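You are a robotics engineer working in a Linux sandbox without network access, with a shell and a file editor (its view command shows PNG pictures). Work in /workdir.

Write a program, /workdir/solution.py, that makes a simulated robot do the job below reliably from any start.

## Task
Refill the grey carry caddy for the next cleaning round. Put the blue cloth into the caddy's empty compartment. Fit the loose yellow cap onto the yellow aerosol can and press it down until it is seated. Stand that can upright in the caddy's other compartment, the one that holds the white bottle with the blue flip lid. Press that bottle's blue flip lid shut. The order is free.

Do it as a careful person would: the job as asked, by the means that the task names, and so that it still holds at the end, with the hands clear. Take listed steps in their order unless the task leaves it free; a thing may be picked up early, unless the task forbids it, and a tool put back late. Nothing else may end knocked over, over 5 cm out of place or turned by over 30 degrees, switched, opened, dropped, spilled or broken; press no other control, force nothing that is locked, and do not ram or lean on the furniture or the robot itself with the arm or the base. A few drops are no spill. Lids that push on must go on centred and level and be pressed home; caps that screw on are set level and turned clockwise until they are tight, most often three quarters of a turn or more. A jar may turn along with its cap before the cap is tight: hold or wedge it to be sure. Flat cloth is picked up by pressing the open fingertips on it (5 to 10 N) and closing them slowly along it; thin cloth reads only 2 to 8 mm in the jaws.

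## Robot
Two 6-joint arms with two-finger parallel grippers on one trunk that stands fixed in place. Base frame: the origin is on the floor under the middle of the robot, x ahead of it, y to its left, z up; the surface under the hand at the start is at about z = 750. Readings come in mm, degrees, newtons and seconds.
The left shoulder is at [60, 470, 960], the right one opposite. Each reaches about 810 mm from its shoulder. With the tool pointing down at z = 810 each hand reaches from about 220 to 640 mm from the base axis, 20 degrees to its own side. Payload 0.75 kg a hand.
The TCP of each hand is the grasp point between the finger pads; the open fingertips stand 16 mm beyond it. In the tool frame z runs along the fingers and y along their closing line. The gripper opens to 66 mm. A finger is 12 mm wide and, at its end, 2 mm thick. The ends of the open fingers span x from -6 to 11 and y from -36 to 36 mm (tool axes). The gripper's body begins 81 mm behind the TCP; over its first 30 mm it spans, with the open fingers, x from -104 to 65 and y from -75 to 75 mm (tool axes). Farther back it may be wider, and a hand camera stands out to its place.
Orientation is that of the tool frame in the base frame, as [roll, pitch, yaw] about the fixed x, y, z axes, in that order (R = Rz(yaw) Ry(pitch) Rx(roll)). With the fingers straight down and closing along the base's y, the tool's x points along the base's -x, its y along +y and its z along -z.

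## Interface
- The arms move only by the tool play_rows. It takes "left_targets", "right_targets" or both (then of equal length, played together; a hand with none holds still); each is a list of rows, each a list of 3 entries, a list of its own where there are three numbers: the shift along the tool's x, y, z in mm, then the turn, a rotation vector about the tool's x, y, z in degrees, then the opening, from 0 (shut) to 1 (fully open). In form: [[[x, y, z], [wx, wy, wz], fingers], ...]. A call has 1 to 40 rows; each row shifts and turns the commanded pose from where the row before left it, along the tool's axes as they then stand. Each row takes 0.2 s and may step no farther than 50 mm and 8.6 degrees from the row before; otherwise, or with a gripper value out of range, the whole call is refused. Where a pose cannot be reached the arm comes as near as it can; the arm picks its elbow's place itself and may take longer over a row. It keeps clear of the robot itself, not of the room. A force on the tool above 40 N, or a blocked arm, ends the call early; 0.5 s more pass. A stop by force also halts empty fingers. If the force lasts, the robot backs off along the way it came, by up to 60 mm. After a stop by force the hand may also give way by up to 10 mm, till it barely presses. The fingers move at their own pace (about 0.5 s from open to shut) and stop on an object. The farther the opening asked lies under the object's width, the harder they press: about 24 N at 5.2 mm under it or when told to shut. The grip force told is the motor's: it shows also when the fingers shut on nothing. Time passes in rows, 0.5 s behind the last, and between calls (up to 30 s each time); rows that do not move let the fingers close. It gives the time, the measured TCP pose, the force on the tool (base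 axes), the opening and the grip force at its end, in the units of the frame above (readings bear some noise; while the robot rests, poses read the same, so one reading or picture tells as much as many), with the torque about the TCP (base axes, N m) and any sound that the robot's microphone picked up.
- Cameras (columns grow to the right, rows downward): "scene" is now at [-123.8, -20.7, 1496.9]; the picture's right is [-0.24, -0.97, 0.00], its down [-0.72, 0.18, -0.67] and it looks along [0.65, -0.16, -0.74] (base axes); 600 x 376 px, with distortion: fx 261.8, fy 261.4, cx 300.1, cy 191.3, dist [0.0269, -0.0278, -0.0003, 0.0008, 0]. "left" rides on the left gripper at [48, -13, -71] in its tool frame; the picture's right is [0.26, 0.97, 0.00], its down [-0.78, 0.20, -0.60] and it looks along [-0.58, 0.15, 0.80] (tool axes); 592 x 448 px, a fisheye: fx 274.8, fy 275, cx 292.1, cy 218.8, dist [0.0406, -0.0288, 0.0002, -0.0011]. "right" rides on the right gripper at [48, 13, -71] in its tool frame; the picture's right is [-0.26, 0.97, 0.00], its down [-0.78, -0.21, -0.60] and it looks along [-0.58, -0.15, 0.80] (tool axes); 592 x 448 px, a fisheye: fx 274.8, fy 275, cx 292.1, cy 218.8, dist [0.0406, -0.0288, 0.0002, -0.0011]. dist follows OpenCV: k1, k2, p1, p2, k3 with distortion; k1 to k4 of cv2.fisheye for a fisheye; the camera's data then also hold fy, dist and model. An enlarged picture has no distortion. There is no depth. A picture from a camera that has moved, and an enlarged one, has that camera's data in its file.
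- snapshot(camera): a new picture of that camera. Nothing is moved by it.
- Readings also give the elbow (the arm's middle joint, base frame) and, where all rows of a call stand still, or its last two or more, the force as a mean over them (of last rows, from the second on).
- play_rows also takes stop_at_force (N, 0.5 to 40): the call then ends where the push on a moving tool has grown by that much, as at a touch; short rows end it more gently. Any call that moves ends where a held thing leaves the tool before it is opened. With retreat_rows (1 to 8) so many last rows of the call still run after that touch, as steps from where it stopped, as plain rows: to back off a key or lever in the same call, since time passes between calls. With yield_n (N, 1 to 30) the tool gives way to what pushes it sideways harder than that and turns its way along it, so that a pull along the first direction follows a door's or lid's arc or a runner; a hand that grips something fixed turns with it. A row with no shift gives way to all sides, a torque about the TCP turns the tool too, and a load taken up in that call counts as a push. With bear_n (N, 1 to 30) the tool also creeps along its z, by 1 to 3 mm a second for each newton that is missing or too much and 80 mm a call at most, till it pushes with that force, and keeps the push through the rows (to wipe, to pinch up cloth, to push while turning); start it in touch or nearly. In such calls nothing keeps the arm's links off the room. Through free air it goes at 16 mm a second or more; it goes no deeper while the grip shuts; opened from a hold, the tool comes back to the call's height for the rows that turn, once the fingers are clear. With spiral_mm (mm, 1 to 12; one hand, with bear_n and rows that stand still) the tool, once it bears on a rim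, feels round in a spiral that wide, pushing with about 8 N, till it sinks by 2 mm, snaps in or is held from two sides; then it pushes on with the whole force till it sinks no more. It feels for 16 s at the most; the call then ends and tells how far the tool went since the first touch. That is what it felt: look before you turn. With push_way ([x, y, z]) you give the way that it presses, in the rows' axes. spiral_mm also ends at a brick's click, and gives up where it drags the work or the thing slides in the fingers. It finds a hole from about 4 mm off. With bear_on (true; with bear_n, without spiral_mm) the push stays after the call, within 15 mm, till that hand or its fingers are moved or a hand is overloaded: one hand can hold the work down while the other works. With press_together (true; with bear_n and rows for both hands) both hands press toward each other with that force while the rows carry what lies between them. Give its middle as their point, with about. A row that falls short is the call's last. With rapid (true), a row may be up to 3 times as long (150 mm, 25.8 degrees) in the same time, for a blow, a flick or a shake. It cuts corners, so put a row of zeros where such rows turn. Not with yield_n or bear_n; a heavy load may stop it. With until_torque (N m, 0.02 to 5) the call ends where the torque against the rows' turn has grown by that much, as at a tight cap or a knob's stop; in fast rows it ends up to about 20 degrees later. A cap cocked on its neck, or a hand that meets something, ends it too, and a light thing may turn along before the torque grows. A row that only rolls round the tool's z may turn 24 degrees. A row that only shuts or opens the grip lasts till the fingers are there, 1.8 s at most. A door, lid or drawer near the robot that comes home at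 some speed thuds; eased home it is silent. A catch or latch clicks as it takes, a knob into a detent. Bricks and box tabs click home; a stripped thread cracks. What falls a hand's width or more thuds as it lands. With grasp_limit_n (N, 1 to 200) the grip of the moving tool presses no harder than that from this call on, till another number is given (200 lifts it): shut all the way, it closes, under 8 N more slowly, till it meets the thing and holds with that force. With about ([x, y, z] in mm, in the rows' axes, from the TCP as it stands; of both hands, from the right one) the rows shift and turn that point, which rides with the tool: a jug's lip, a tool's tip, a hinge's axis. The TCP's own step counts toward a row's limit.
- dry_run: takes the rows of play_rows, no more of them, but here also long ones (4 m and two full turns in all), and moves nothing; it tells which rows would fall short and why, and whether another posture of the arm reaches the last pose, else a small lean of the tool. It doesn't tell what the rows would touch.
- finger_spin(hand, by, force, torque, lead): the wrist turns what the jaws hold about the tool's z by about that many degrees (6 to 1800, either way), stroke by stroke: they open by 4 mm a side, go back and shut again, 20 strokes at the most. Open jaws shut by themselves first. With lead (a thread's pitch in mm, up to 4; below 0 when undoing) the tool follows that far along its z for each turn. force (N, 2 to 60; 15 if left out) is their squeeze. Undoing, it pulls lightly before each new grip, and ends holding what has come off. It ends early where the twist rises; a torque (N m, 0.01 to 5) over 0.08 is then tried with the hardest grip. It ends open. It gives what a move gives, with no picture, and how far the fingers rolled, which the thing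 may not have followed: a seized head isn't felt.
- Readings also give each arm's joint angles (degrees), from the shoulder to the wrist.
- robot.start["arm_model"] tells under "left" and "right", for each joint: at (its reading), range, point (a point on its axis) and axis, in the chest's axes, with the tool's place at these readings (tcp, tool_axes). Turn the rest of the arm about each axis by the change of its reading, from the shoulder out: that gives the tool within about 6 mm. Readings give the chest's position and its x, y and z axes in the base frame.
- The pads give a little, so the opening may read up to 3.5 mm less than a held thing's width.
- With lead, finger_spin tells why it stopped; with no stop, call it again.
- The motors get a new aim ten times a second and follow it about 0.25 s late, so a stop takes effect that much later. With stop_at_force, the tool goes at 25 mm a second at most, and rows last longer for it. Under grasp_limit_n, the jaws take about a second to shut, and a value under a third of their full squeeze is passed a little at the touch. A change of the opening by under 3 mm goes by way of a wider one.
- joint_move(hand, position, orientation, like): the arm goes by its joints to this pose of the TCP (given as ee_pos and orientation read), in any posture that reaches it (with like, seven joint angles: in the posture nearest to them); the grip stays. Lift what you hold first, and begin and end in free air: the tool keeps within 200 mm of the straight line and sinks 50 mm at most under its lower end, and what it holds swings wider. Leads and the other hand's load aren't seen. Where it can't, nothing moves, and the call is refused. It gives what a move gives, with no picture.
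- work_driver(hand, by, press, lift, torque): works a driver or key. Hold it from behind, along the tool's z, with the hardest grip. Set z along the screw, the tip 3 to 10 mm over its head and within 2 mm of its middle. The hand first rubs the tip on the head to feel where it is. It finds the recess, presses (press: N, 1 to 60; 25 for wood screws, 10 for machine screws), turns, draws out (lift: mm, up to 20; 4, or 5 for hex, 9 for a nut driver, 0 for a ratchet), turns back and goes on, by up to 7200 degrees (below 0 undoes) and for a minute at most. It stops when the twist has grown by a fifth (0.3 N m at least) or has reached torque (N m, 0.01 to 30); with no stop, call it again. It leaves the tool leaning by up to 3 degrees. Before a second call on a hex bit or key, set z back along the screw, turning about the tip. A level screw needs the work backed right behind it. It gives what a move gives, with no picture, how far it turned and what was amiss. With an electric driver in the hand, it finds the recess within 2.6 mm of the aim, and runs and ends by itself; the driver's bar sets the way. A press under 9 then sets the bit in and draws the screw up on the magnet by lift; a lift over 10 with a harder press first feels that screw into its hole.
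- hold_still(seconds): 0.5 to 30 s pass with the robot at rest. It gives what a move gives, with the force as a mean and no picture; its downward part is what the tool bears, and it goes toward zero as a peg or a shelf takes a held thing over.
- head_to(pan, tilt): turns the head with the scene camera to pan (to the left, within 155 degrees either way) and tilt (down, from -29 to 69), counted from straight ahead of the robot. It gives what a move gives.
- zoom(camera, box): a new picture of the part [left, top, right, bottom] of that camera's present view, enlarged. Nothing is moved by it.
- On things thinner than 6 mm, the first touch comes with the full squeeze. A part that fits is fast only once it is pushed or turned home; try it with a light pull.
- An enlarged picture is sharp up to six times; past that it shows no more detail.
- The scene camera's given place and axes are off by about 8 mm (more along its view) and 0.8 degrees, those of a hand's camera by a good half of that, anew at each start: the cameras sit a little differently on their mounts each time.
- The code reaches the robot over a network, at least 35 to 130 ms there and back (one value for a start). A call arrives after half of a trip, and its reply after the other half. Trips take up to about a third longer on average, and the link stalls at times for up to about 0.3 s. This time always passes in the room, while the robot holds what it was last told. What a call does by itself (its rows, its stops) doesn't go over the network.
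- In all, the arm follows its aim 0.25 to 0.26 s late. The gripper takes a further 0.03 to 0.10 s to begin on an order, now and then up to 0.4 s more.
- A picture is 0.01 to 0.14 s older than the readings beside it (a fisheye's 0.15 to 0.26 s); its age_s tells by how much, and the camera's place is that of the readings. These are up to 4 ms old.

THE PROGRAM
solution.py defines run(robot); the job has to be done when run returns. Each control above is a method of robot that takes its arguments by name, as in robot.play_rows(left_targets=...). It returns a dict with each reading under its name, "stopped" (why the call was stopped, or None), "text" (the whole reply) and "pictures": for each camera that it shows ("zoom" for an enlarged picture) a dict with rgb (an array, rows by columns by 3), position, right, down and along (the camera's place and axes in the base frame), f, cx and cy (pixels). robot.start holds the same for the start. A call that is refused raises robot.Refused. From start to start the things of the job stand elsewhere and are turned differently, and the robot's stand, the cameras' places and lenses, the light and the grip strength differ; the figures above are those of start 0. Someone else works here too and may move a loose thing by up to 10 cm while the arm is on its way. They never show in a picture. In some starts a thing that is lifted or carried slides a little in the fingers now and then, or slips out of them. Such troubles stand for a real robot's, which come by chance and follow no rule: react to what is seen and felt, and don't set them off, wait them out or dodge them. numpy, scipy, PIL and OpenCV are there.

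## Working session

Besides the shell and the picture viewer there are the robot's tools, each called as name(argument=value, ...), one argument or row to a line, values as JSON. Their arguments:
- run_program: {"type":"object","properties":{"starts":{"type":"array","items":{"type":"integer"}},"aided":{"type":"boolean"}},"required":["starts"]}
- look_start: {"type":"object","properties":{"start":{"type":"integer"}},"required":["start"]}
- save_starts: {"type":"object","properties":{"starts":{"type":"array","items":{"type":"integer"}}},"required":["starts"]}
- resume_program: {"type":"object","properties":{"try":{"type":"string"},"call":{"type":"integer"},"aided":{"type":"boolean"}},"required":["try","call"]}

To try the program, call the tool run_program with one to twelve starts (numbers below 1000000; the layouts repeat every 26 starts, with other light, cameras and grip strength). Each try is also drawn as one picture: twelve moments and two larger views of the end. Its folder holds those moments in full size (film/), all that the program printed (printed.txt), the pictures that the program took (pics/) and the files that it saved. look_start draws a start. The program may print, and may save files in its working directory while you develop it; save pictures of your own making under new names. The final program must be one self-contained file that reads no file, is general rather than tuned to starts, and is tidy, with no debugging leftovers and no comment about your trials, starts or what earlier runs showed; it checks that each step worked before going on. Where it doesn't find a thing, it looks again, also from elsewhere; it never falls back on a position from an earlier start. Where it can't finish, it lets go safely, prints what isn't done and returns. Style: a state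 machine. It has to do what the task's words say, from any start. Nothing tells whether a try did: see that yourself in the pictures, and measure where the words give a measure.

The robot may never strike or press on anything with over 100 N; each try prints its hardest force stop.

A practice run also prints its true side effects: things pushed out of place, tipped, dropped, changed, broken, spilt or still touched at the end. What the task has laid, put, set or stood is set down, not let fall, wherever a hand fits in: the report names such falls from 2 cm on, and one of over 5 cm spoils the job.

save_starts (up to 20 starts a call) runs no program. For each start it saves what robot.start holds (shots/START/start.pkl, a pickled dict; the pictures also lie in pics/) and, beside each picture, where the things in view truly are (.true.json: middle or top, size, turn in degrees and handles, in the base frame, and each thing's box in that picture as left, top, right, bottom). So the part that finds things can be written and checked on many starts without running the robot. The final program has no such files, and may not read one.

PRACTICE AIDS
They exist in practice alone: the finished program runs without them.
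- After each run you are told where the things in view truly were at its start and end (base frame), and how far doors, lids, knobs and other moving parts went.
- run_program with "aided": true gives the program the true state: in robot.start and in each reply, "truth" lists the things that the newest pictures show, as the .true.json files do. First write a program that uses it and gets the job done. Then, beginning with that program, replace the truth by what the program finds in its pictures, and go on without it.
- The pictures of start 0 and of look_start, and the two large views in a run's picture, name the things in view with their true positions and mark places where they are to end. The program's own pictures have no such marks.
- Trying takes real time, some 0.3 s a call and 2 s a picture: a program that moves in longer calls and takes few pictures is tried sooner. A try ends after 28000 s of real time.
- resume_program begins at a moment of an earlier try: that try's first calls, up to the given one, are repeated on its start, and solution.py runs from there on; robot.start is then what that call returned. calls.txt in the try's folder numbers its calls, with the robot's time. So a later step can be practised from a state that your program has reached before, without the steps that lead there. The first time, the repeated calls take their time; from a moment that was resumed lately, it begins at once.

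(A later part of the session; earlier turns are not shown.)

```bash
cd /workdir && cat src/c_models.py src/d_find.py
```

```text
# ---------------------------------------------------------------- the things' shapes (mm)

CAP_RADIUS, CAP_HEIGHT, CAP_FILLET, CAP_TAPER, CAP_WALL = 28.5, 51.8, 4.3, 0.029, 1.4
CAN_RADIUS, CAN_HEIGHT, CAP_SEAT = 27.8, 195.4, 164.2
DOME_TOP, DOME_FILLET, RING_RADIUS, RING_TOP, NOZZLE_RADIUS, FOOT_RADIUS = 189.8, 33.5, 16.5, 184.1, 7.9, 28.3
LABEL_LOW, LABEL_HIGH, LABEL_BAND = 3.4, 162.7, 16.0
CADDY_HALF_LENGTH, CADDY_HALF_WIDTH, CADDY_CORNER = 180.0, 129.7, 34.3
RIM_HEIGHT, RIM_BAND, CADDY_FLOOR, WALL_SLOPE, COMPARTMENT_X = 119.0, 6.0, 4.5, 0.138, 58.5
HANDLE_HEIGHT, HANDLE_HALF_LENGTH, DIVIDER_HALF, DIVIDER_SLOPE = 211.4, 99.5, 5.4, 1.25
COLLAR_RADIUS, COLLAR_HEIGHT, COLLAR_TOP = 19.8, 12.8, 209.3
HINGE_X, HINGE_Z, LID_RADIUS, LID_THICKNESS, LID_LOW = 20.0, 2.2, 19.7, 7.9, -1.4
TIP = vec(3.0, -1.2, 16.0)


def finger_edges(gap, side):
    """A fingertip's corners (inner front, inner rear, outer front) and the ways its long edges run."""
    front = TIP + vec(5.04, side * gap / 2, 0)
    return (front, front - vec(10.08, 0, 0), front + vec(0, side * 1.4, 0),
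            vec(0.197, side * 0.451, -1), vec(-0.348, side * 0.096, -1))


def fingers_model(gap):
    """The open fingers as the hand's own camera sees them, in the tool frame."""
    parts = []
    for side in (-1, 1):
        front, rear, outer, front_run, rear_run = finger_edges(gap, side)
        parts += [line(darkness, outer + front_run, outer + 28 * front_run, (1, side, 0), 12),
                  line(darkness, 0.9 * front + 0.1 * rear, 0.1 * front + 0.9 * rear, (0, -side, 1), 10),
                  line(darkness, rear + rear_run, rear + 40 * rear_run, (-1, -side, 0), 12)]
    return lambda eye: parts


def finger_shadows(mount, gap):
    """For each finger, the planes (camera axes) that bound what it hides."""
    shadows = []
    for side in (-1, 1):
        front, rear, outer, front_run, rear_run = finger_edges(gap, side)
        inside = mount.local(front + 10 * (front_run + rear_run))
        edges = [(outer, outer + front_run), (front, rear), (rear, rear + rear_run)]
        normals = unit(np.array([np.cross(*mount.local(edge)) for edge in edges]))
        shadows.append(-normals * np.sign(normals @ inside)[:, None])
    return shadows


def cap_shell(eye):
    """The cap's sides and closed end, from the middle of its open end."""
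    wall = CAP_HEIGHT - CAP_FILLET
    return (cylinder_sides(yellowness, eye, CAP_RADIUS, 2, wall - 1, 14, CAP_TAPER)
            + [rounded_edge(yellowness, eye, CAP_RADIUS - CAP_TAPER * wall, CAP_HEIGHT, CAP_FILLET, 48)])


def cap_model(eye):
    """The loose cap; where its open end faces the eye, the inside shows darker than the rim."""
    middle, half = facing(eye, CAP_RADIUS)
    if eye[2] > 0:
        return cap_shell(eye) + [arc(yellowness, CAP_RADIUS, 0, middle, 0.93 * half, (0, -1), 22)]
    return cap_shell(eye) + [arc(yellowness, CAP_RADIUS, 0, middle + np.pi, 0.93 * (np.pi - half), (1, -1), 26),
                             arc(brightness, CAP_RADIUS - CAP_WALL, 0, middle, max(0.9 * half, 1), (-1, -1), 26)]


def can_body(eye):
    """The can's sides and foot, from the middle of its foot."""
    return (cylinder_sides(contrast, eye, CAN_RADIUS, LABEL_LOW, LABEL_HIGH - LABEL_BAND, 18)
            + [rounded_edge(contrast, eye, FOOT_RADIUS, 3.0, 1.5, 36, (-np.pi / 2, -0.05))])


def can_model(eye):
    """The bare can, with its label's yellow upper end, its dome, ring and nozzle."""
    middle, half = facing(eye, CAN_RADIUS)
    return (can_body(eye) + cylinder_sides(yellowness, eye, CAN_RADIUS, LABEL_HIGH - LABEL_BAND + 2, LABEL_HIGH - 2, 4)
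            + [arc(yellowness, CAN_RADIUS, LABEL_HIGH, middle, 0.85 * half, (0, 1), 26),
               rounded_edge(contrast, eye, CAN_RADIUS, DOME_TOP, DOME_FILLET, 48, (0.1, 0.8)),
               rounded_edge(brightness, eye, RING_RADIUS, RING_TOP, 0.5, 32, (-1.2, 0.8)),
               rounded_edge(brightness, eye, NOZZLE_RADIUS, CAN_HEIGHT, 1.5, 20)])


def seated_cap_model(eye):
    """The cap where it sits on the can; its lower edge shows only as a seam."""
    middle, half = facing(eye, CAP_RADIUS)
    seam = arc(contrast, CAP_RADIUS, CAP_SEAT, middle, 0.93 * half, (0, -1), 22)
    return placed(Pose(UP * CAP_SEAT), cap_shell, eye) + [seam]


def capped_can_model(eye):
    return can_body(eye) + seated_cap_model(eye)


def divider_height(y):
    return HANDLE_HEIGHT - DIVIDER_SLOPE * np.maximum(np.abs(y) - HANDLE_HALF_LENGTH, 0.0)


def caddy_model(eye):
    """The caddy, from the middle of its foot, its length along y: the light bands of its rim and divider."""
    parts = []
    for sx in (-1, 1):
        for sy in (-1, 1):
            for inset, fade in ((RIM_BAND, -1), (0.0, 1)):
                x, y, radius = CADDY_HALF_WIDTH - inset, CADDY_HALF_LENGTH - inset, CADDY_CORNER - inset
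                corner = vec(sx * (x - radius), sy * (y - radius), RIM_HEIGHT)
                colour = brightness if fade < 0 else contrast
                _, points, along, outward = arc(colour, radius, 0, np.arctan2(sy, sx), 0.6, (fade, 0), 4)
                parts += [line(colour, (sx * x, sy * 7, RIM_HEIGHT), (sx * x, corner[1], RIM_HEIGHT), (sx * fade, 0, 0), 12),
                          line(colour, (sx * 18, sy * y, RIM_HEIGHT), (corner[0], sy * y, RIM_HEIGHT), (0, sy * fade, 0), 9),
                          (colour, points + corner, along, outward)]
    parts = [unhidden(eye, part) for part in parts]
    near = np.sign(eye[0]) or 1.0
    for sy in (-1, 1):
        top = [vec(0, sy * y, divider_height(y)) for y in
               (5, HANDLE_HALF_LENGTH - 18, HANDLE_HALF_LENGTH + 12, CADDY_HALF_LENGTH - 14)]
        for sx in (-1, 1):
            colour, side = brightness if sx == near else contrast, vec(sx * DIVIDER_HALF, 0, 0)
            parts += [line(colour, top[0] + side, top[1] + side, side, 9),
                      line(colour, top[2] + side, top[3] + side, side, 9)]
    return parts


def unhidden(eye, part):
    """The part without those of its points that the caddy's divider hides."""
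    share = eye[0] / (eye[0] - part[1][:, 0] + 1e-6)
    crossing = eye + share[:, None] * (part[1] - eye)
    return thinned(part, (share < 0) | (share > 1) | (crossing[:, 2] > divider_height(crossing[:, 1]) + 10))


def thinned(part, keep):
    return (part[0], *(np.broadcast_to(column, part[1].shape)[keep] for column in part[1:]))


def plain_cylinder(colour, eye, radius, height, count):
    """Outer contour of a short cylinder that stands on z = 0."""
    middle, half = facing(eye, radius)
    near_z, far_z = (0.0, height) if eye[2] > height / 2 else (height, 0.0)
    parts = cylinder_sides(colour, eye, radius, 0.15 * height, 0.85 * height, 3)
    parts.append(arc(colour, radius, far_z, middle + np.pi, np.pi - half - 0.1, (1, 0.01 * (far_z - near_z)), count))
    if half > 0.3:
        parts.append(arc(colour, radius, near_z, middle, half - 0.1, (1, 0.01 * (near_z - far_z)), count * 2 // 3))
    return parts


def placed(pose, shape, eye):
    """The parts of `shape` when its frame lies at `pose` in the model's frame."""
    return [(colour, pose.place(points), along @ pose.R.T, outward @ pose.R.T)
            for colour, points, along, outward in shape(pose.local(eye))]


def lid_pose(angle):
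    """The flip lid's frame (middle of its lower edge) in the collar's frame."""
    return Pose(vec(HINGE_X, 0, HINGE_Z), turn(LEFT * angle)) @ Pose(vec(-HINGE_X, 0, LID_LOW))


def flip_top_model(angle):
    """The bottle's blue collar with its lid open by this angle, from the middle of its top; the hinge is toward +x."""
    discs = [(Pose(-UP * COLLAR_HEIGHT), COLLAR_RADIUS, COLLAR_HEIGHT), (lid_pose(angle), LID_RADIUS, LID_THICKNESS)]

    def model(eye):
        parts = []
        for (pose, radius, height), (other, other_radius, other_height) in (discs, discs[::-1]):
            for part in placed(pose, lambda e: plain_cylinder(blueness, e, radius, height, 24), eye):
                rays = other.local(part[1][:, None] + unit(part[1] - eye)[:, None] * np.arange(-60, 60, 1.5)[:, None])
                parts.append(thinned(part, cylinder_distance(rays, other_radius, other_height).min(axis=1) > 1.0))
        return parts
    return model


def cylinder_distance(points, radius, height):
    """How far the points lie from a cylinder that stands on z = 0 (below 0 inside it)."""
    radial = np.hypot(points[..., 0], points[..., 1]) - radius
    axial = np.abs(points[..., 2] - height / 2) - height / 2
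    return np.hypot(np.maximum(radial, 0), np.maximum(axial, 0)) + np.minimum(np.maximum(radial, axial), 0)


# ---------------------------------------------------------------- finding the things

LEVEL = (25, 25, 4, 0.7, 0.7, 10)
LEANING = (25, 25, 12, 3.5, 3.5, 10)
NEAR = (10, 10, 6, 1.5, 1.5, 4)
TIGHT = (8, 8, 4, 0.25, 0.25, 3)
HELD = (6, 6, 8, 4, 4, 4)
COARSE = (9, 7, 5, 4, 3, 2)
LID_ANGLES = (0, 8, 20, 40, 60, 80, 100, 120, 140)
STANDING, FALLEN = [UP], [-UP] + [heading(azimuth) for azimuth in range(0, 360, 15)]


class Shape:
    """A thing's outline model, the cylinder that holds it, and the support at which a fit counts as found."""

    def __init__(self, name, model, radius, low, high, support):
        self.name, self.model, self.radius, self.low, self.high, self.support = name, model, radius, low, high, support

    def extent(self, pose, margin=0.0):
        rim = np.array([heading(a) for a in range(0, 360, 20)]) * (self.radius + margin)
        return pose.place(np.concatenate([rim + UP * self.low, rim + UP * self.high, [UP * (self.high + min(margin, 12))]]))

    def shown_by(self, fit):
        return fit.support >= self.support and fit.visible >= 0.3

    def resting(self, place, axis):
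        """The pose in which it rests on the table with its middle over the place and its axis nearest to this one."""
        axes = rest_axes(axis)
        height = self.high / 2 if abs(axes[2, 2]) > 0.5 else self.radius
        return Pose(vec(*place[:2], TABLE_Z + height) - axes[:, 2] * self.high / 2, axes)

    def middle(self, pose):
        return pose.place(UP * self.high / 2)

    def obstacle(self, pose):
        return lambda points: cylinder_distance(pose.local(points) - UP * self.low, self.radius, self.high - self.low)


CAP = Shape("cap", cap_model, CAP_RADIUS, 0, CAP_HEIGHT, 0.55)
CAN = Shape("can", can_model, CAN_RADIUS, 0, CAN_HEIGHT, 0.48)
CAPPED_CAN = Shape("capped can", capped_can_model, CAP_RADIUS, 0, CAP_SEAT + CAP_HEIGHT, 0.55)
SEATED_CAP = Shape("seated cap", seated_cap_model, CAP_RADIUS, CAP_SEAT, CAP_SEAT + CAP_HEIGHT, 0.55)
BOTTLE = Shape("bottle", None, 42, -COLLAR_TOP, 10, None)
CADDY = Shape("caddy", caddy_model, 215, 90, 150, 0.5)


def flip_top(angle):
    return Shape("bottle's flip top", flip_top_model(angle), 45, -COLLAR_HEIGHT, 45, 0.55)


def candidates(view, model, middle, radius, count, lean=(0, 0, 0)):
    """The likeliest poses of the model within `radius` of `middle`, at that height and turned like it, if the camera
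    leans by this rotation vector."""
    places, scores, tile = [], [], min(40.0, radius)
    middle = turned_about(view.pose.p, turn(lean)) @ middle
    shifts = level_grid(tile, 4.0) @ turn(lean).T
    for centre in level_grid(radius - tile, 2 * tile) @ turn(lean).T:
        places.append(middle.p + centre + shifts)
        scores.append(outline_scores(view, model, middle.shifted(centre), shifts, 3.0))
    places, scores = np.concatenate(places), np.concatenate(scores)
    return [Pose(places[i], middle.R) for i in peaks(scores, places, count, 10.0)]


def ranked_fits(view, model, guesses, spread):
    """The distinct fits that grow from these guesses, the best first."""
    fits = sorted((refine([view], model, guess, spread, COARSE) for guess in guesses), key=lambda fit: -fit.support)
    return [fit for i, fit in enumerate(fits) if all(norm(fit.pose.p - better.pose.p) > 6 for better in fits[:i])]


def polished(view, model, guess, spread):
    """The best of the fits that start at the guess and a little to its sides, nearer and farther."""
    across, _, along = view.pose.R.T
    ray = unit(guess.p - view.pose.p)
    depth = min(3.0 * spread[2], 0.02 * norm(guess.p - view.pose.p))
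    shifts = [ray * depth * d + 4.0 * (across * a + np.cross(along, across) * b)
              for d in (0, -1, 1) for a, b in ((0, 0), (1, 0), (-1, 0), (0, 1), (0, -1))]
    return max((refine([view], model, guess.shifted(shift), spread, prior=guess) for shift in shifts), key=Fit.weight)


def measure(camera, shape, guess, spread):
    """Fits the thing in a close picture of where it is thought to be."""
    return polished(camera.close(shape.extent(guess, 14)), shape.model, guess, spread)


def search(camera, shape, middles, radius, spread):
    """The thing's best fit within about `radius` of one of these poses, or None."""
    def worth(fit):
        return fit.support - (angle_between(fit.pose.axis, rest_axes(fit.pose.axis)[:, 2]) / 25) ** 2

    wide = camera.close(np.concatenate([shape.extent(middle, radius) for middle in middles]))
    guesses = [guess for middle in middles
               for guess in candidates(wide, shape.model, middle, radius, max(8 // len(middles), 1))]
    if spread is LEANING and len(middles) == 1:
        for azimuth in range(0, 360, 60):
            guesses += candidates(wide, shape.model, middles[0], radius, 2, heading(azimuth) * 6)
    fits = []
    for rough in sorted(ranked_fits(wide, shape.model, guesses, spread), key=worth, reverse=True)[:3]:
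        if rough.support > 0.6 * shape.support and all(worth(fit) < shape.support + 0.12 for fit in fits):
            fits += filter(shape.shown_by, [measure(camera, shape, rough.pose, spread)])
    return max(fits, key=worth, default=None)


def find(camera, shape, middle, radius, spread):
    """The thing's pose within about `radius` of `middle`, or None."""
    fit = search(camera, shape, [middle], radius, spread)
    return fit and fit.pose


def search_table(camera, shape, axes, place=(370, 230), radius=240):
    """The fit of a thing that rests on the table, left of the caddy, with its axis along one of these; or None.

    Only a thing that is in plain view is taken to have fallen over."""
    fit = search(camera, shape, [shape.resting(place, axis) for axis in axes], radius, camera.spread)
    return fit if fit and (axes is STANDING or (fit.visible > 0.7 and fit.support > shape.support + 0.07)) else None


def find_can(camera):
    """The can's shape, capped or bare, and its pose; or None."""
    for axes in (STANDING, FALLEN):
        for shape in (CAPPED_CAN, CAN):
            fit = search_table(camera, shape, axes)
            if fit and (shape is CAN or SEATED_CAP.shown_by(measure(camera, SEATED_CAP, fit.pose, NEAR))):
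                return shape, camera.on_table(shape, fit.pose)
    return None


def find_cap(camera):
    """The loose cap's pose, or None; its outline is much the same whichever way up it is, so all are compared."""
    standing = search_table(camera, CAP, STANDING)
    anyhow = standing or search_table(camera, CAP, FALLEN)
    fallen = anyhow and search_table(camera, CAP, FALLEN, CAP.middle(anyhow.pose), 24)
    fit = max(filter(None, (standing, fallen)), key=lambda fit: fit.support, default=None)
    if fit is None:
        return None
    upturned = fit.pose.axis[2] < 0
    if abs(fit.pose.axis[2]) > 0.7 and is_hollow(camera, fit.pose, 0 if upturned else CAP_HEIGHT) != upturned:
        return camera.on_table(CAP, fit.pose @ Pose(UP * CAP_HEIGHT, turn(AHEAD * 180)))
    return camera.on_table(CAP, fit.pose)


def is_hollow(camera, cap, z):
    """Whether the cap's end at this height of its model is the open one: dark within a light rim."""
    view = camera.close(CAP.extent(cap, 14))
    ways = np.array([heading(azimuth_of(cap.local(view.pose.p)) + a) for a in range(-60, 61, 5)])[:, None]
    rim, inside = (brightness(view.sample(cap.place(ways * np.arange(low, low + 8, 0.5)[:, None] + UP * z))[0])
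                   for low in (23, 12))
    return np.median(rim.max(axis=1) - inside.mean(axis=1)) > 0.5


def cap_end(view, pose):
    """How plainly the yellow ends at the top of a capped can in this pose, on the side that faces the camera."""
    middle = azimuth_of(pose.local(view.pose.p))
    top = np.array([heading(middle + a) for a in range(-30, 31, 15)]) * CAP_RADIUS + UP * (CAPPED_CAN.high - 6)
    shares = []
    for way in (-UP, UP):
        rgb, seen = view.sample(pose.place(top[:, None] + way * np.arange(2.0, 28.0, 2.0)[:, None]))
        shares.append((yellowness(rgb) * seen).sum() / max(seen.sum(), 10))
    return shares[0] - 2 * shares[1]


def find_flip_top(camera, middle, radius, spread):
    """The pose of the bottle's collar within about `radius` of `middle` and the angle of its lid, or None."""
    wide = camera.close(flip_top(0).extent(middle, radius))
    rough = [fit for model in map(flip_top_model, (0, 60, 120))
             for fit in ranked_fits(wide, model, candidates(wide, model, middle, radius, 3), spread)]
    if not rough:
        return None
    guess = max(rough, key=lambda fit: fit.support).pose
    view = camera.close(flip_top(0).extent(guess, 8))
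    fits = {angle: refine([view], flip_top_model(angle), guess, spread, COARSE + (1.5, 1)) for angle in LID_ANGLES}
    angle = max(fits, key=lambda a: fits[a].support)
    return (fits[angle].pose, angle) if flip_top(angle).shown_by(fits[angle]) else None


def level_map(view, middle, yaw, half_x, half_y, step):
    """The picture laid out on the level plane through `middle`: points, colours, and which are in view."""
    x, y = np.meshgrid(np.arange(-half_x, half_x + 1, step), np.arange(-half_y, half_y + 1, step), indexing="ij")
    points = middle + x[..., None] * heading(yaw) + y[..., None] * heading(yaw + 90)
    return (points,) + view.sample(points)


def caddy_candidates(view, middle, radius, count):
    """Poses at which straight edges run where the caddy's four rims and its handle would be."""
    step, found = 3.0, []
    nx, ny = int(round((CADDY_HALF_WIDTH - 3) / step)), int(round((CADDY_HALF_LENGTH - 3) / step))
    for yaw in np.arange(-45.0, 45.1, 2.5):
        layers = []
        for height in (RIM_HEIGHT, HANDLE_HEIGHT):
            points, rgb, seen = level_map(view, middle + UP * height, yaw, radius + 135, radius + 186, step)
            layers.append((brightness(rgb), seen))

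        def lines(layer, axis, length, band):
            image, seen = layers[layer]
            smooth = cv2.blur(image, (7, 1) if axis == 0 else (1, 7))
            sides = np.stack([np.roll(smooth, band, axis), np.roll(smooth, -band, axis)])
            edge = np.clip((smooth - sides.min(axis=0)) / 0.12, 0, 1) * seen * np.roll(seen, band, axis)
            edge *= np.clip((smooth - sides.mean(axis=0)) / 0.06, 0, 1)
            size = int(length / step) | 1
            return cv2.blur(edge.astype(np.float32), (size, 1) if axis == 0 else (1, size), borderType=cv2.BORDER_CONSTANT)

        long_side, short_side, handle = lines(0, 0, 290, 2), lines(0, 1, 190, 2), lines(1, 0, 180, 3)
        parts = [np.roll(long_side, s * nx, 0) for s in (-1, 1)] + [np.roll(short_side, s * ny, 1) for s in (-1, 1)]
        parts = [cv2.dilate(part, np.ones((3, 3), np.uint8)) + 0.3 * part for part in parts + [handle]]
        score = np.prod(np.array(parts) + 0.15, axis=0)[nx:-nx, ny:-ny]
        best = np.unravel_index(np.argmax(score), score.shape)
        place = points[nx:-nx, ny:-ny][best] - UP * HANDLE_HEIGHT
        found.append((float(score[best]), Pose(place, turn(UP * yaw))))
    return [pose for _, pose in sorted(found, key=lambda item: -item[0])[:count]]


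def cloth_points(view, middle, yaw, half_x, half_y):
    """The places, 3 mm apart on the level plane through `middle`, at which patches of the cloth's colour show."""
    points, rgb, seen = level_map(view, middle, yaw, half_x, half_y, 3.0)
    mask = cv2.morphologyEx((is_cloth(rgb) & seen).astype(np.uint8), cv2.MORPH_OPEN, np.ones((3, 3), np.uint8))
    _, labels, stats, _ = cv2.connectedComponentsWithStats(mask)
    return points[(mask > 0) & (stats[labels, cv2.CC_STAT_AREA] > 30)]


def box_corners(middle, half_x, half_y, half_z=0.0):
    return np.array([middle + (x * half_x, y * half_y, z * half_z) for x in (-1, 1) for y in (-1, 1) for z in (-1, 1)])
```

```bash
cd /workdir && cat src/e_robot.py src/f_plan.py
```

```text
# ---------------------------------------------------------------- the robot

class Setback(Exception):
    """A step did not work out."""


class Link:
    """The robot, with its newest readings and the sounds that it has heard."""

    def __init__(self, robot):
        self.robot, self.state, self.sounds = robot, robot.start, []

    def call(self, name, **arguments):
        try:
            reply = getattr(self.robot, name)(**arguments)
        except self.robot.Refused as refusal:
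            raise Setback(f"{name} was refused: {refusal}") from refusal
        if "left_ee_pos" in reply:
            self.state = reply
        self.sounds += [line for line in reply["text"].splitlines() if line.startswith("heard")]
        return reply

    def heard_latch(self):
        return any("snap" in line or "click" in line for line in self.sounds)


class Camera:
    """Takes whole and enlarged pictures; subclasses tell where the camera truly is, and how surely (`spread`)."""

    def __init__(self, link, name):
        picture = link.state["pictures"][name]
        self.link, self.name, self.lens, self.cast = link, name, Lens(picture), colour_cast(picture)

    def whole(self):
        picture = self.link.call("snapshot", camera=self.name)["pictures"][self.name]
        self.cast = colour_cast(picture)
        return self.view(picture)

    def close(self, points):
        """An enlarged picture that holds these points, as far as they are in sight."""
        uv, size = self.lens.project(self.pose().local(points)), self.lens.size
        low, high = np.clip(uv.min(axis=0), 0, size), np.clip(uv.max(axis=0), 0, size)
        if np.all(high - low > 0.6 * size):
            return self.whole()
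        half = np.minimum(np.maximum(high - low, size / 6), size) / 2
        middle = np.clip((low + high) / 2, half, size - half)
        box = [int(v) for v in np.concatenate([middle - half, middle + half])]
        return self.view(self.link.call("zoom", camera=self.name, box=box)["pictures"]["zoom"])


class SceneCamera(Camera):
    """The head's camera; `screen` holds the points of a thing that may stand in front of what is looked for."""

    spread = LEVEL

    def __init__(self, link):
        super().__init__(link, "scene")
        self.read, self.correction = camera_pose(link.state["pictures"]["scene"]), Pose(vec(0, 0, 0))
        self.screen = None

    def pose(self):
        return self.correction @ self.read

    def view(self, picture):
        self.read = camera_pose(picture)
        blind = [] if self.screen is None else [shadow(self.pose().local(self.screen))]
        return View(picture, self.cast, self.pose(), blind)

    def on_table(self, shape, pose):
        return shape.resting(shape.middle(pose), pose.axis)

    def level_by(self, thing):
        """Corrects the camera's pose by a large thing that truly stands on the table; gives its corrected pose."""
        eye = self.pose()
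        fix = turned_about(eye.p, turn_onto(thing.axis, UP))
        fix = fix.shifted(eye.axis * (TABLE_Z - fix.place(thing.p)[2]) / eye.axis[2])
        self.correction = fix @ self.correction
        return fix @ thing


class HandCamera(Camera):
    """A hand's camera; `load` holds the points (tool frame) of a held thing that hides what lies behind it."""

    spread = LEANING

    def __init__(self, link, arm):
        super().__init__(link, arm.side)
        self.arm, self.tool, self.load, self.trust = arm, arm.read, None, 0.0
        self.told_mount = self.mount = arm.read.inverse() @ camera_pose(link.state["pictures"][arm.side])

    def pose(self):
        return self.arm.pose @ self.mount

    def view(self, picture):
        self.tool = self.arm.believed(camera_pose(picture) @ self.told_mount.inverse())
        blind = finger_shadows(self.mount, self.arm.gap)
        if self.load is not None:
            blind.append(shadow(self.mount.local(self.load)))
        return View(picture, self.cast, self.tool @ self.mount, blind)

    def on_table(self, shape, pose):
        pose = self.arm.level_by(pose)
        return shape.resting(shape.middle(pose), pose.axis)

    def calibrate(self):
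        """Finds where the camera sits on the hand from the look of the open fingers, unless that is well known."""
        if self.trust > 0.75:
            return
        model, origin = fingers_model(self.arm.gap), Pose(vec(0, 0, 0))
        tips = [TIP + vec(x, y, z) for x in (-20, 18) for y in (-48, 48) for z in (-8, 0)]
        views = [self.whole(), self.close(self.arm.pose.place(tips))]
        for view in views:
            view.pose, view.blind = self.told_mount, []
        shifts = np.concatenate([level_grid(14, 1) + UP * z for z in range(-16, 17, 2)])
        guess = origin.shifted(shifts[np.argmax(outline_scores(views[0], model, origin, shifts, 1.0))])
        fit = refine(views, model, guess, (6, 6, 6, 0.4, 0.4, 0.4), (3, 2, 1, 1, 0.6), origin)
        if fit.support > max(self.trust, 0.4):
            self.mount, self.trust = fit.pose.inverse() @ self.told_mount, fit.support


class Arm:
    """One arm. Its `pose` is the read one, turned by the lean that its camera has shown the readings to miss.

    Each joint trails its command by a `sag` and by a `slack`, which friction keeps within a band."""

    BAND = vec(0.25, 1.6, 0.75, 0.2, 0.3, 0.3)

    def __init__(self, link, side):
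        self.link, self.side = link, side
        model = link.robot.start["arm_model"][side]
        shoulder, elbow, wrist = (vec(*model["point"][joint]) for joint in (1, 3, 5))
        self.shoulder = shoulder + link.state["chest position"]
        self.upper, self.fore, self.hand = norm(elbow - shoulder), norm(wrist - elbow), norm(model["tcp"] - wrist)
        self.lean, self.opening = np.eye(3), 1.0
        self.command, self.sag, self.slack = self.read, np.zeros(6), np.zeros(6)
        self.camera = HandCamera(link, self)

    @property
    def read(self):
        state = self.link.state
        return Pose(state[self.side + "_ee_pos"],
                    Rotation.from_euler("xyz", state[self.side + "_orientation"], degrees=True).as_matrix())

    @property
    def pose(self):
        return self.believed(self.read)

    @property
    def tip(self):
        return self.pose.place(TIP)

    @property
    def gap(self):
        return float(self.link.state[self.side + "_finger_gap"])

    @property
    def force(self):
        return vec(*self.link.state[self.side + "_contact_force"])

    def believed(self, read):
        return Pose(read.p, self.lean @ read.R)

    def unleaned(self, pose):
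        return Pose(pose.p, self.lean.T @ pose.R)

    def level_by(self, thing):
        """Corrects the lean by a thing that was just seen and truly rests level; gives its corrected pose."""
        fix = turned_about(self.camera.tool.p, turn_onto(thing.axis, rest_axes(thing.axis)[:, 2]))
        self.lean = fix.R @ self.lean
        return fix @ thing

    def joints(self, pose):
        """Pan, upper arm's dip, elbow's fold, forearm's roll, wrist's bend and hand's roll at this pose."""
        reach = pose.p - pose.axis * self.hand - self.shoulder
        cosine = (reach @ reach - self.upper ** 2 - self.fore ** 2) / (2 * self.upper * self.fore)
        fold = np.arccos(np.clip(cosine, -1, 1))
        dip = -np.arctan2(reach[2], norm(reach[:2])) - np.arctan2(self.fore * np.sin(fold), self.upper + self.fore * np.cos(fold))
        pan, dip, fold = azimuth_of(reach), np.degrees(dip), np.degrees(fold)
        m = (turn(UP * pan) @ turn(LEFT * (dip + fold))).T @ pose.R @ turn(LEFT * -90)
        wrist = np.arctan2([m[1, 0], np.hypot(m[0, 1], m[0, 2]), m[0, 1]], [-m[2, 0], m[0, 0], m[0, 2]])
        return np.concatenate([[pan, dip, fold], np.degrees(wrist)])

    def links(self, joints):
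        """The elbow's and the wrist's places and the tool's pose at these joint angles."""
        pan, dip, fold, roll, bend, spin = joints
        upper = turn(UP * pan) @ turn(LEFT * dip)
        fore = upper @ turn(LEFT * fold)
        axes = fore @ turn(AHEAD * roll) @ turn(LEFT * bend) @ turn(AHEAD * spin) @ turn(LEFT * 90)
        elbow = self.shoulder + upper[:, 0] * self.upper
        wrist = elbow + fore[:, 0] * self.fore
        return elbow, wrist, Pose(wrist + axes[:, 2] * self.hand, axes)

    def play(self, rows, **options):
        reply = self.link.call("play_rows", **{self.side + "_targets": rows}, **options)
        if reply["stopped"] or "bear_n" in options:
            self.rebase()
        return reply

    def rebase(self):
        self.command, self.sag, self.slack = self.read, np.zeros(6), np.zeros(6)

    def drive(self, commands, rest=1, **options):
        """Plays the commanded poses, one a row where the limits of a row allow it."""
        rows = []
        for command in commands:
            for pose in between(self.command, command, 48.0, 8.3):
                step = self.command.inverse() @ pose
                rows.append([step.p.tolist(), turn_vector(step.R).tolist(), self.opening])
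                self.command = pose
        rows += [[[0, 0, 0], [0, 0, 0], self.opening]] * rest
        for first in range(0, len(rows), 40):
            reply = self.play(rows[first:first + 40], **options)
            if reply["stopped"]:
                break
        return reply

    def lead(self, targets, step, start=None):
        """Leads the hand along straight lines through the targets, with the command ahead by the joints' lag."""
        pose, commands = self.read if start is None else self.unleaned(start), []
        angles = self.joints(pose)
        for target in targets:
            path = between(pose, self.unleaned(target), step, min(6.5, step / 3.5))
            for pose in path:
                change = wrap(self.joints(pose) - angles)
                angles = angles + change
                self.slack = np.where(np.abs(change) * len(path) > 0.04, np.sign(change) * self.BAND / 2, self.slack)
                commands.append(self.links(angles + self.sag + self.slack)[2])
        return self.drive(commands)

    def move(self, *targets, step=30.0):
        """Moves through free air."""
        reply = self.lead(targets, step)
        if reply["stopped"]:
            raise Setback(f"the {self.side} arm was stopped: {reply['stopped']}")
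        if norm(targets[-1].p - self.pose.p) > 25:
            self.rebase()
            raise Setback(f"the {self.side} arm fell short of its aim")
        self.sag = wrap(self.joints(self.command) - self.joints(self.read)) - self.slack

    def swing(self, target):
        """Travels far, turning each joint evenly, and never lower than where it begins or ends."""
        start, end = self.joints(self.read), self.joints(self.unleaned(target))
        shares = np.linspace(0, 1, 2 + int(np.abs(end - start).max() / 25))[1:-1]
        via = [self.believed(self.links(start + (end - start) * share)[2]) for share in shares]
        lowest = min(self.pose.p[2], target.p[2])
        self.move(*[pose.shifted(UP * max(lowest - pose.p[2], 0)) for pose in via], target)

    def settle(self, target, tolerance=1.0, step=12.0, tries=4):
        """Moves until the readings are at the target."""
        for _ in range(tries):
            if norm(target.p - self.pose.p) < tolerance and norm(turn_vector(target.R @ self.pose.R.T)) < 0.6 * tolerance:
                return
            self.move(target, step=step)

    def set_fingers(self, opening, steps=1, **options):
        values = np.linspace(self.opening, opening, steps + 1)[1:]
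        self.opening = float(opening)
        return self.play([[[0, 0, 0], [0, 0, 0], float(v)] for v in values], **options)


def between(start, end, step, turn_step):
    """Evenly spaced poses that lead from start to end."""
    shift, rotation = end.p - start.p, turn_vector(end.R @ start.R.T)
    count = int(np.ceil(max(norm(shift) / step, norm(rotation) / turn_step, 1.0)))
    return [Pose(start.p + shift * share, turn(rotation * share) @ start.R) for share in np.arange(1, count + 1) / count]


def hand_at(place, axes, point=TIP):
    """The tool pose with these axes that has this point of the tool frame at the place."""
    return Pose(place - axes @ point, axes)


def carrying(held, place, azimuth):
    """The tool pose, facing this way, that stands the held thing upright at the place."""
    axes = tool_axes(azimuth)
    return hand_at(place, turn_onto(axes @ held.axis, UP) @ axes, held.p)


def hovering(shape, held, axes, place):
    """The tool pose with these axes at which the held thing's lower end is over the place and just down to it."""
    pose = hand_at(place, axes, held.place(UP * shape.radius))
    return pose.shifted(UP * (place[2] - shape.extent(pose @ held)[:, 2].min()))


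# ---------------------------------------------------------------- choosing how to hold the hand

HAND_BOXES = [((-27, 22), (-75, 75), (-113, -81)), ((22, 66), (-26, 0), (-100, -60)),
              ((-104, -27), (-22, 22), (-158, -104)), ((-30, 36), (-28, 28), (-235, -113))]
STAND_EDGE, STAND_TOP, COLUMN_RADIUS = 175.0, 835.0, 70.0


def hand_points(arm, gap):
    """Points on the hand's body, cameras and fingers, in the tool frame."""
    points = []
    for box in HAND_BOXES:
        ticks = [np.linspace(low, high, 2 + (high - low) // 20) for low, high in box]
        points.append(np.stack(np.meshgrid(*ticks), axis=-1).reshape(-1, 3) * (1, 1 if arm.side == "left" else -1, 1))
    for side in (-1, 1):
        front, rear, outer, front_run, rear_run = finger_edges(gap, side)
        runs = np.arange(0, 91, 10)[:, None]
        points += [outer + runs * front_run, rear + runs * rear_run, rear + runs * front_run * (-1, 1, 1)]
    return np.concatenate(points)


def caddy_obstacle(caddy):
    def distance(points):
        x, y, z = np.moveaxis(caddy.local(points), -1, 0)
        corner = CADDY_CORNER - RIM_BAND / 2 - WALL_SLOPE * (RIM_HEIGHT - np.clip(z, 0, RIM_HEIGHT))
        a, b = np.abs(x) - CADDY_HALF_WIDTH + CADDY_CORNER, np.abs(y) - CADDY_HALF_LENGTH + CADDY_CORNER
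        ring = np.hypot(np.maximum(a, 0), np.maximum(b, 0)) + np.minimum(np.maximum(a, b), 0) - corner
        walls = np.hypot(ring, np.maximum(z - RIM_HEIGHT, 0)) - RIM_BAND / 2
        over = np.maximum(z - divider_height(y), 0) * np.where(np.abs(y) > HANDLE_HALF_LENGTH, 0.65, 1.0)
        divider = np.linalg.norm([x, over, np.maximum(np.abs(y) - CADDY_HALF_LENGTH, 0)], axis=0) - DIVIDER_HALF
        return np.minimum(walls, divider)
    return distance


def back_row_obstacle(caddy):
    """The part of the table behind the caddy, where other things stand."""
    return lambda points: np.maximum(caddy.p[0] + CADDY_HALF_WIDTH + 40 - points[:, 0], points[:, 2] - TABLE_Z - 280)


def table_obstacle(points):
    return points[:, 2] - TABLE_Z


def robot_obstacle(arm):
    """The robot's own stand and the column of this arm."""
    def distance(points):
        stand = np.hypot(np.maximum(points[:, 0] - STAND_EDGE, 0), np.maximum(points[:, 2] - STAND_TOP, 0))
        return np.minimum(stand, cylinder_distance(points - arm.shoulder * (1, 1, 0), COLUMN_RADIUS, arm.shoulder[2] + 60))
    return distance


def comfort(arm, pose):
    """By how many degrees the pose keeps the arm from its limits and from a straight elbow or wrist."""
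    read = arm.unleaned(pose)
    _, dip, fold, roll, bend, spin = arm.joints(read)
    out = norm((read.p - read.axis * arm.hand - arm.shoulder)[:2])
    return min(-12 - dip, 0.75 * (fold - 34), 150 - fold, 120 - abs(roll), bend - 12, 120 - bend, 165 - abs(spin), (out - 110) / 3)


def merit(arm, route, body, obstacles):
    """How much room (mm) the body has along the route and how easy that is for the arm; below 0 it won't do."""
    poses = route[:1] + [pose for a, b in zip(route, route[1:]) for pose in between(a, b, 25.0, 12.0)]
    ease = min(comfort(arm, pose) for pose in poses)
    if ease < 0:
        return ease - 100
    points = np.concatenate([pose.place(body) for pose in poses])
    room = min(float(obstacle(points).min()) for obstacle in obstacles + [robot_obstacle(arm)])
    return room - 3 if room < 3 else min(room, 30) + 0.25 * min(room, 60) + min(ease, 15)


def choose(options, rate, cost):
    """The option whose merit, less its cost, is greatest."""
    rated = [(rate(*option), option) for option in options]
    usable = [(value - cost(*option), option) for value, option in rated if value >= 0]
    if not usable:
        raise Setback("there is no room for the hand")
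    return max(usable)[1]
```

```bash
cd /workdir && cat src/g_job.py
```

```text
# ---------------------------------------------------------------- handling things

PARK = {"left": Pose((280, 500, 1130), tool_axes(0)), "right": Pose((250, -500, 1150), tool_axes(0))}
LOOKOUTS = {"left": [((270, 330, 1130), -35), ((340, 420, 1130), 20), ((390, 180, 1110), -90)],
            "right": [((270, -400, 1130), 10), ((340, -230, 1130), 50)]}
CLEAR_Z = {"left": 1005.0, "right": 1030.0}
GRIPS = {CAP: (31.0, TIP - UP * 7), CAN: (148.0, TIP - UP * 11), CAPPED_CAN: (148.0, TIP - UP * 11)}
HOVER, STRIDE, TURN_LIFT = 115.0, 2.5, 18.0
TURNING_PLACES = [(300, 400), (390, 400), (250, 240), (340, 240)]


def raised(arm, pose):
    """The pose, lifted until the fingertips clear everything on the table."""
    return pose.shifted(UP * max(CLEAR_Z[arm.side] - pose.place(TIP)[2], 0.0))


def backed(pose, distance):
    return pose.shifted(-pose.axis * distance)


def radial(arm, place):
    return azimuth_of(place - arm.shoulder)


def grasp_pose(shape, thing, axes):
    """A standing can hangs from a high grip; a lying one is gripped near its middle, lest it swing in the fingers."""
    height, point = GRIPS[shape]
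    return hand_at(thing.place(UP * (height if thing.axis[2] > 0.5 else min(height, 116.0))), axes, point)


def approach(arm, pose):
    """The way to this pose from a high one that shows its place aslant, the last stretch along the fingers."""
    hover = backed(pose, HOVER)
    return [raised(arm, hover.shifted(pose.R[:, 0] * 80 * pose.axis[2] ** 2)), hover, pose]


class Hand(Arm):
    """An arm that handles things: `shape` is what it holds and `held` the pose of that (tool frame), `way_down` leads
    to where it can be set down if things go wrong, and `way_out` is the pose by which it leaves a tight place."""

    def __init__(self, link, side):
        super().__init__(link, side)
        self.shape = self.held = self.first_held = self.way_down = self.way_out = self.sighted = None

    def rise(self):
        way_out, self.way_out = self.way_out, None
        if way_out is not None:
            self.move(way_out, step=12.0)
        if self.tip[2] < CLEAR_Z[self.side] - 10:
            self.move(raised(self, self.pose), step=20.0)

    def park(self):
        self.rise()
        self.lean = np.eye(3)
        if self.opening < 1:
            self.set_fingers(1.0)
        if norm(self.pose.p - PARK[self.side].p) > 25:
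            self.swing(PARK[self.side])

    def sink(self, aim, depth):
        """Leads the hand down past `aim` in short strides; after each, gives the push and whether the hand is held up."""
        base, heights = self.force[2], [self.pose.p[2]]
        for travel in np.arange(STRIDE, depth + 1, STRIDE):
            if self.lead([aim.shifted(-UP * travel)], 5.0, aim.shifted(UP * (STRIDE - travel)))["stopped"]:
                raise Setback(f"the {self.side} arm was stopped on its way down")
            heights.append(self.pose.p[2])
            lag = heights[-1] - aim.p[2] + travel
            yield self.force[2] - base, len(heights) > 4 and heights[-5] - heights[-1] < STRIDE and lag > 2 * STRIDE

    def press(self, aim, depth, force):
        """Presses down past `aim`; tells whether a latch was heard or the hand came to a stand with that force."""
        return any(self.link.heard_latch() or (stalled and push > force) or push > force + 10
                   for push, stalled in self.sink(aim, depth))

    def close_in(self, shape, thing, aim, stand_off):
        """Nears the pose `aim(thing)` in stages, each steered by the hand's camera; gives the thing's pose."""
        self.swing(approach(self, aim(thing))[0])
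        self.camera.calibrate()
        for distance, radius, leeway, spread in ((HOVER, 130, 35, LEANING), (stand_off, 40, 16, NEAR), (0, 20, 9, TIGHT)):
            seen = find(self.camera, shape, thing, radius, spread)
            if seen is None:
                raise Setback(f"the {shape.name} is not where it was seen")
            seen = self.level_by(seen)
            shift = norm((aim(seen).p - aim(thing).p)[:2])
            if distance == HOVER:
                sighted, self.sighted = self.sighted, seen
                if sighted is not None and norm((seen.p - sighted.p)[:2]) < 20:
                    leeway *= 2
            if shift > leeway:
                raise Setback(f"the {shape.name} is now {shift:.0f} mm from where it was seen")
            thing, self.way_out = seen, backed(aim(seen), HOVER)
            self.settle(backed(aim(thing), distance), 3.0 if distance == HOVER else 1.5, 15.0 if distance else 9.0)
        return thing

    def take(self, shape, thing, axes, lift):
        """Grips a thing that rests on the table and lifts it; gives the pose that it had there."""
        def aim(pose):
            return grasp_pose(shape, pose, axes)

        thing = self.close_in(shape, thing, aim, 42 if shape is CAP else 66)
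        fit = measure(self.camera, shape, thing, TIGHT)
        if fit.support < 0.35 or norm(aim(fit.pose).p - aim(thing).p) > 7:
            raise Setback(f"the {shape.name} is not between the fingers")
        self.settle(aim(fit.pose), 2.5)
        self.set_fingers(0.8, 2)
        self.set_fingers(0.0)
        if not self.grips():
            self.set_fingers(1.0)
            raise Setback(f"the fingers missed the {shape.name}")
        self.shape, self.way_out = shape, None
        self.held = self.first_held = self.pose.inverse() @ fit.pose
        self.way_down = [self.pose.shifted(UP * lift), self.pose]
        self.move(self.way_down[0], step=16.0)
        return fit.pose

    def grips(self):
        return abs(self.gap - 2 * CAN_RADIUS) < 4 and self.opening == 0

    def slide(self):
        """How far the held thing has slid down in the fingers."""
        return 0.0 if self.shape is None else max(self.held.local(TIP)[2] - self.first_held.local(TIP)[2], 0.0)

    def weigh_up(self, leeway=np.inf, swings=(0,)):
        """Measures anew, with the hand's camera, how the held thing sits in the fingers.

        It may have slid along its axis, and swung about the pads by one of these angles."""
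        shape, last, self.camera.load = self.shape, self.pose @ self.held, None
        if not self.grips():
            raise Setback(f"the {shape.name} has left the fingers")
        view, pads = self.camera.close(shape.extent(last, 20)), self.pose.place(GRIPS[shape][1])
        slides, guesses = np.arange(0, shape.high - self.first_held.local(TIP)[2], 2) - self.slide(), []
        for swung in (turned_about(pads, turn(self.pose.R[:, 1] * swing)) @ last for swing in swings):
            slid = [swung.shifted(-swung.axis * slide) for slide in slides]
            guesses += [max(slid, key=lambda pose: cap_end(view, pose))] if shape is CAPPED_CAN else [swung] + slid[4::4]
        fit = max((polished(view, shape.model, guess, HELD) for guess in guesses),
                  key=lambda fit: fit.weight() - 0.002 * angle_between(fit.pose.axis, last.axis))
        self.held = self.camera.tool.inverse() @ fit.pose
        if fit.support < (CAP.support if shape is CAP else 0.35) or self.slide() > leeway:
            raise Setback(f"the {shape.name} has shifted in the fingers")
        self.camera.load = shape.extent(self.held, 1.0)

    def let_go(self):
        self.lead([self.pose], 10.0)
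        self.set_fingers(0.75)
        self.set_fingers(1.0, 3)
        self.shape = self.held = self.way_down = self.camera.load = None
        self.way_out = backed(self.pose, 70.0)

    def set_down(self, pose, margin):
        """Lowers the held thing until it rests, within `margin` of this pose of the hand, and lets go."""
        above = pose.shifted(UP * (margin + self.slide()))
        self.move(above, step=8.0)
        if not any(stalled or push > 20 for push, stalled in self.sink(above, above.p[2] - pose.p[2] + margin + 15)):
            raise Setback("nothing was felt under the held thing")
        self.let_go()

    def put_down(self):
        """Frees the hand: what it still holds is set down at the end of its way down."""
        if self.way_down is not None and self.gap > 1:
            if self.shape is not None:
                with suppress(Setback):
                    self.weigh_up()
            high, low = self.way_down
            high = high.shifted(UP * self.slide())
            self.move(self.pose.shifted(UP * max(high.p[2] - self.pose.p[2], 0)), high, step=15.0)
            self.set_down(low, 25)
        self.shape = self.held = self.way_down = self.camera.load = None


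class Turner:
    """Plans how to turn a fallen thing, just over the table.

    A turn is the hand's azimuth and tilt at the grip, its twist about the upright, and the thing's shift in x and y.
    A tilted hand swings through a quarter turn; one that points straight down leaves the thing lying."""

    def __init__(self, hand, shape, obstacles):
        self.hand, self.shape, self.obstacles, self.body = hand, shape, obstacles, hand_points(hand, 66)

    def way(self, held, lying, azimuth, tilt, twist, x=0.0, y=0.0):
        place = vec(*lying.place(UP * self.shape.radius)[:2], self.shape.extent(lying)[:, 2].min() + TURN_LIFT)
        return [hovering(self.shape, held, tool_axes(azimuth + twist * share, tilt - np.sign(tilt) * 90 * share),
                         place + vec(x, y, 0) * share) for share in np.linspace(0, 1, 10)]

    def rate(self, lying, azimuth, tilt, *rest):
        hand, shape = self.hand, self.shape
        grip = grasp_pose(shape, lying, tool_axes(azimuth, tilt))
        held = grip.inverse() @ lying
        way = self.way(held, lying, azimuth, tilt, *rest)
        after = (way[-1] @ held).shifted(-UP * TURN_LIFT)
        if (tilt and after.axis[2] < lying.axis[2] + 0.9) or shape.obstacle(held)(self.body).min() < 2:
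            return -1
        route = approach(hand, grip) + way + [backed(way[-1], 70), raised(hand, backed(way[-1], 70))]
        value = min(merit(hand, route, self.body, self.obstacles + [table_obstacle]),
                    merit(hand, way, shape.extent(held), self.obstacles) + 8)
        if value < 0 or tilt or any(self.rate(after, *option) > 5 for option in self.quarter_turns(after)):
            return value
        return -1

    @staticmethod
    def azimuths(lying):
        return azimuth_of(lying.axis) + np.arange(0, 360, 30 if lying.axis[2] < -0.5 else 180)

    def quarter_turns(self, lying):
        return [(azimuth, tilt, twist) for twist in range(-150, 151, 30) for azimuth in self.azimuths(lying)
                for tilt in (-45, -30, -15, 15, 30, 45)]

    def plan(self, lying):
        here = lying.place(UP * self.shape.radius)[:2]
        choices = [self.quarter_turns(lying)]
        for place in sorted([here] + TURNING_PLACES, key=lambda place: norm(place - here)):
            choices.append([(azimuth, 0, wrap(crosswise - azimuth_of(lying.axis)), *(place - here))
                            for azimuth in self.azimuths(lying) for crosswise in (90, -90)])
        for options in choices:
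            with suppress(Setback):
                return choose(options, lambda *option: self.rate(lying, *option), lambda a, t, twist, *_: 0.04 * abs(twist))
        raise Setback(f"there is no room to turn the {self.shape.name} upright")
```

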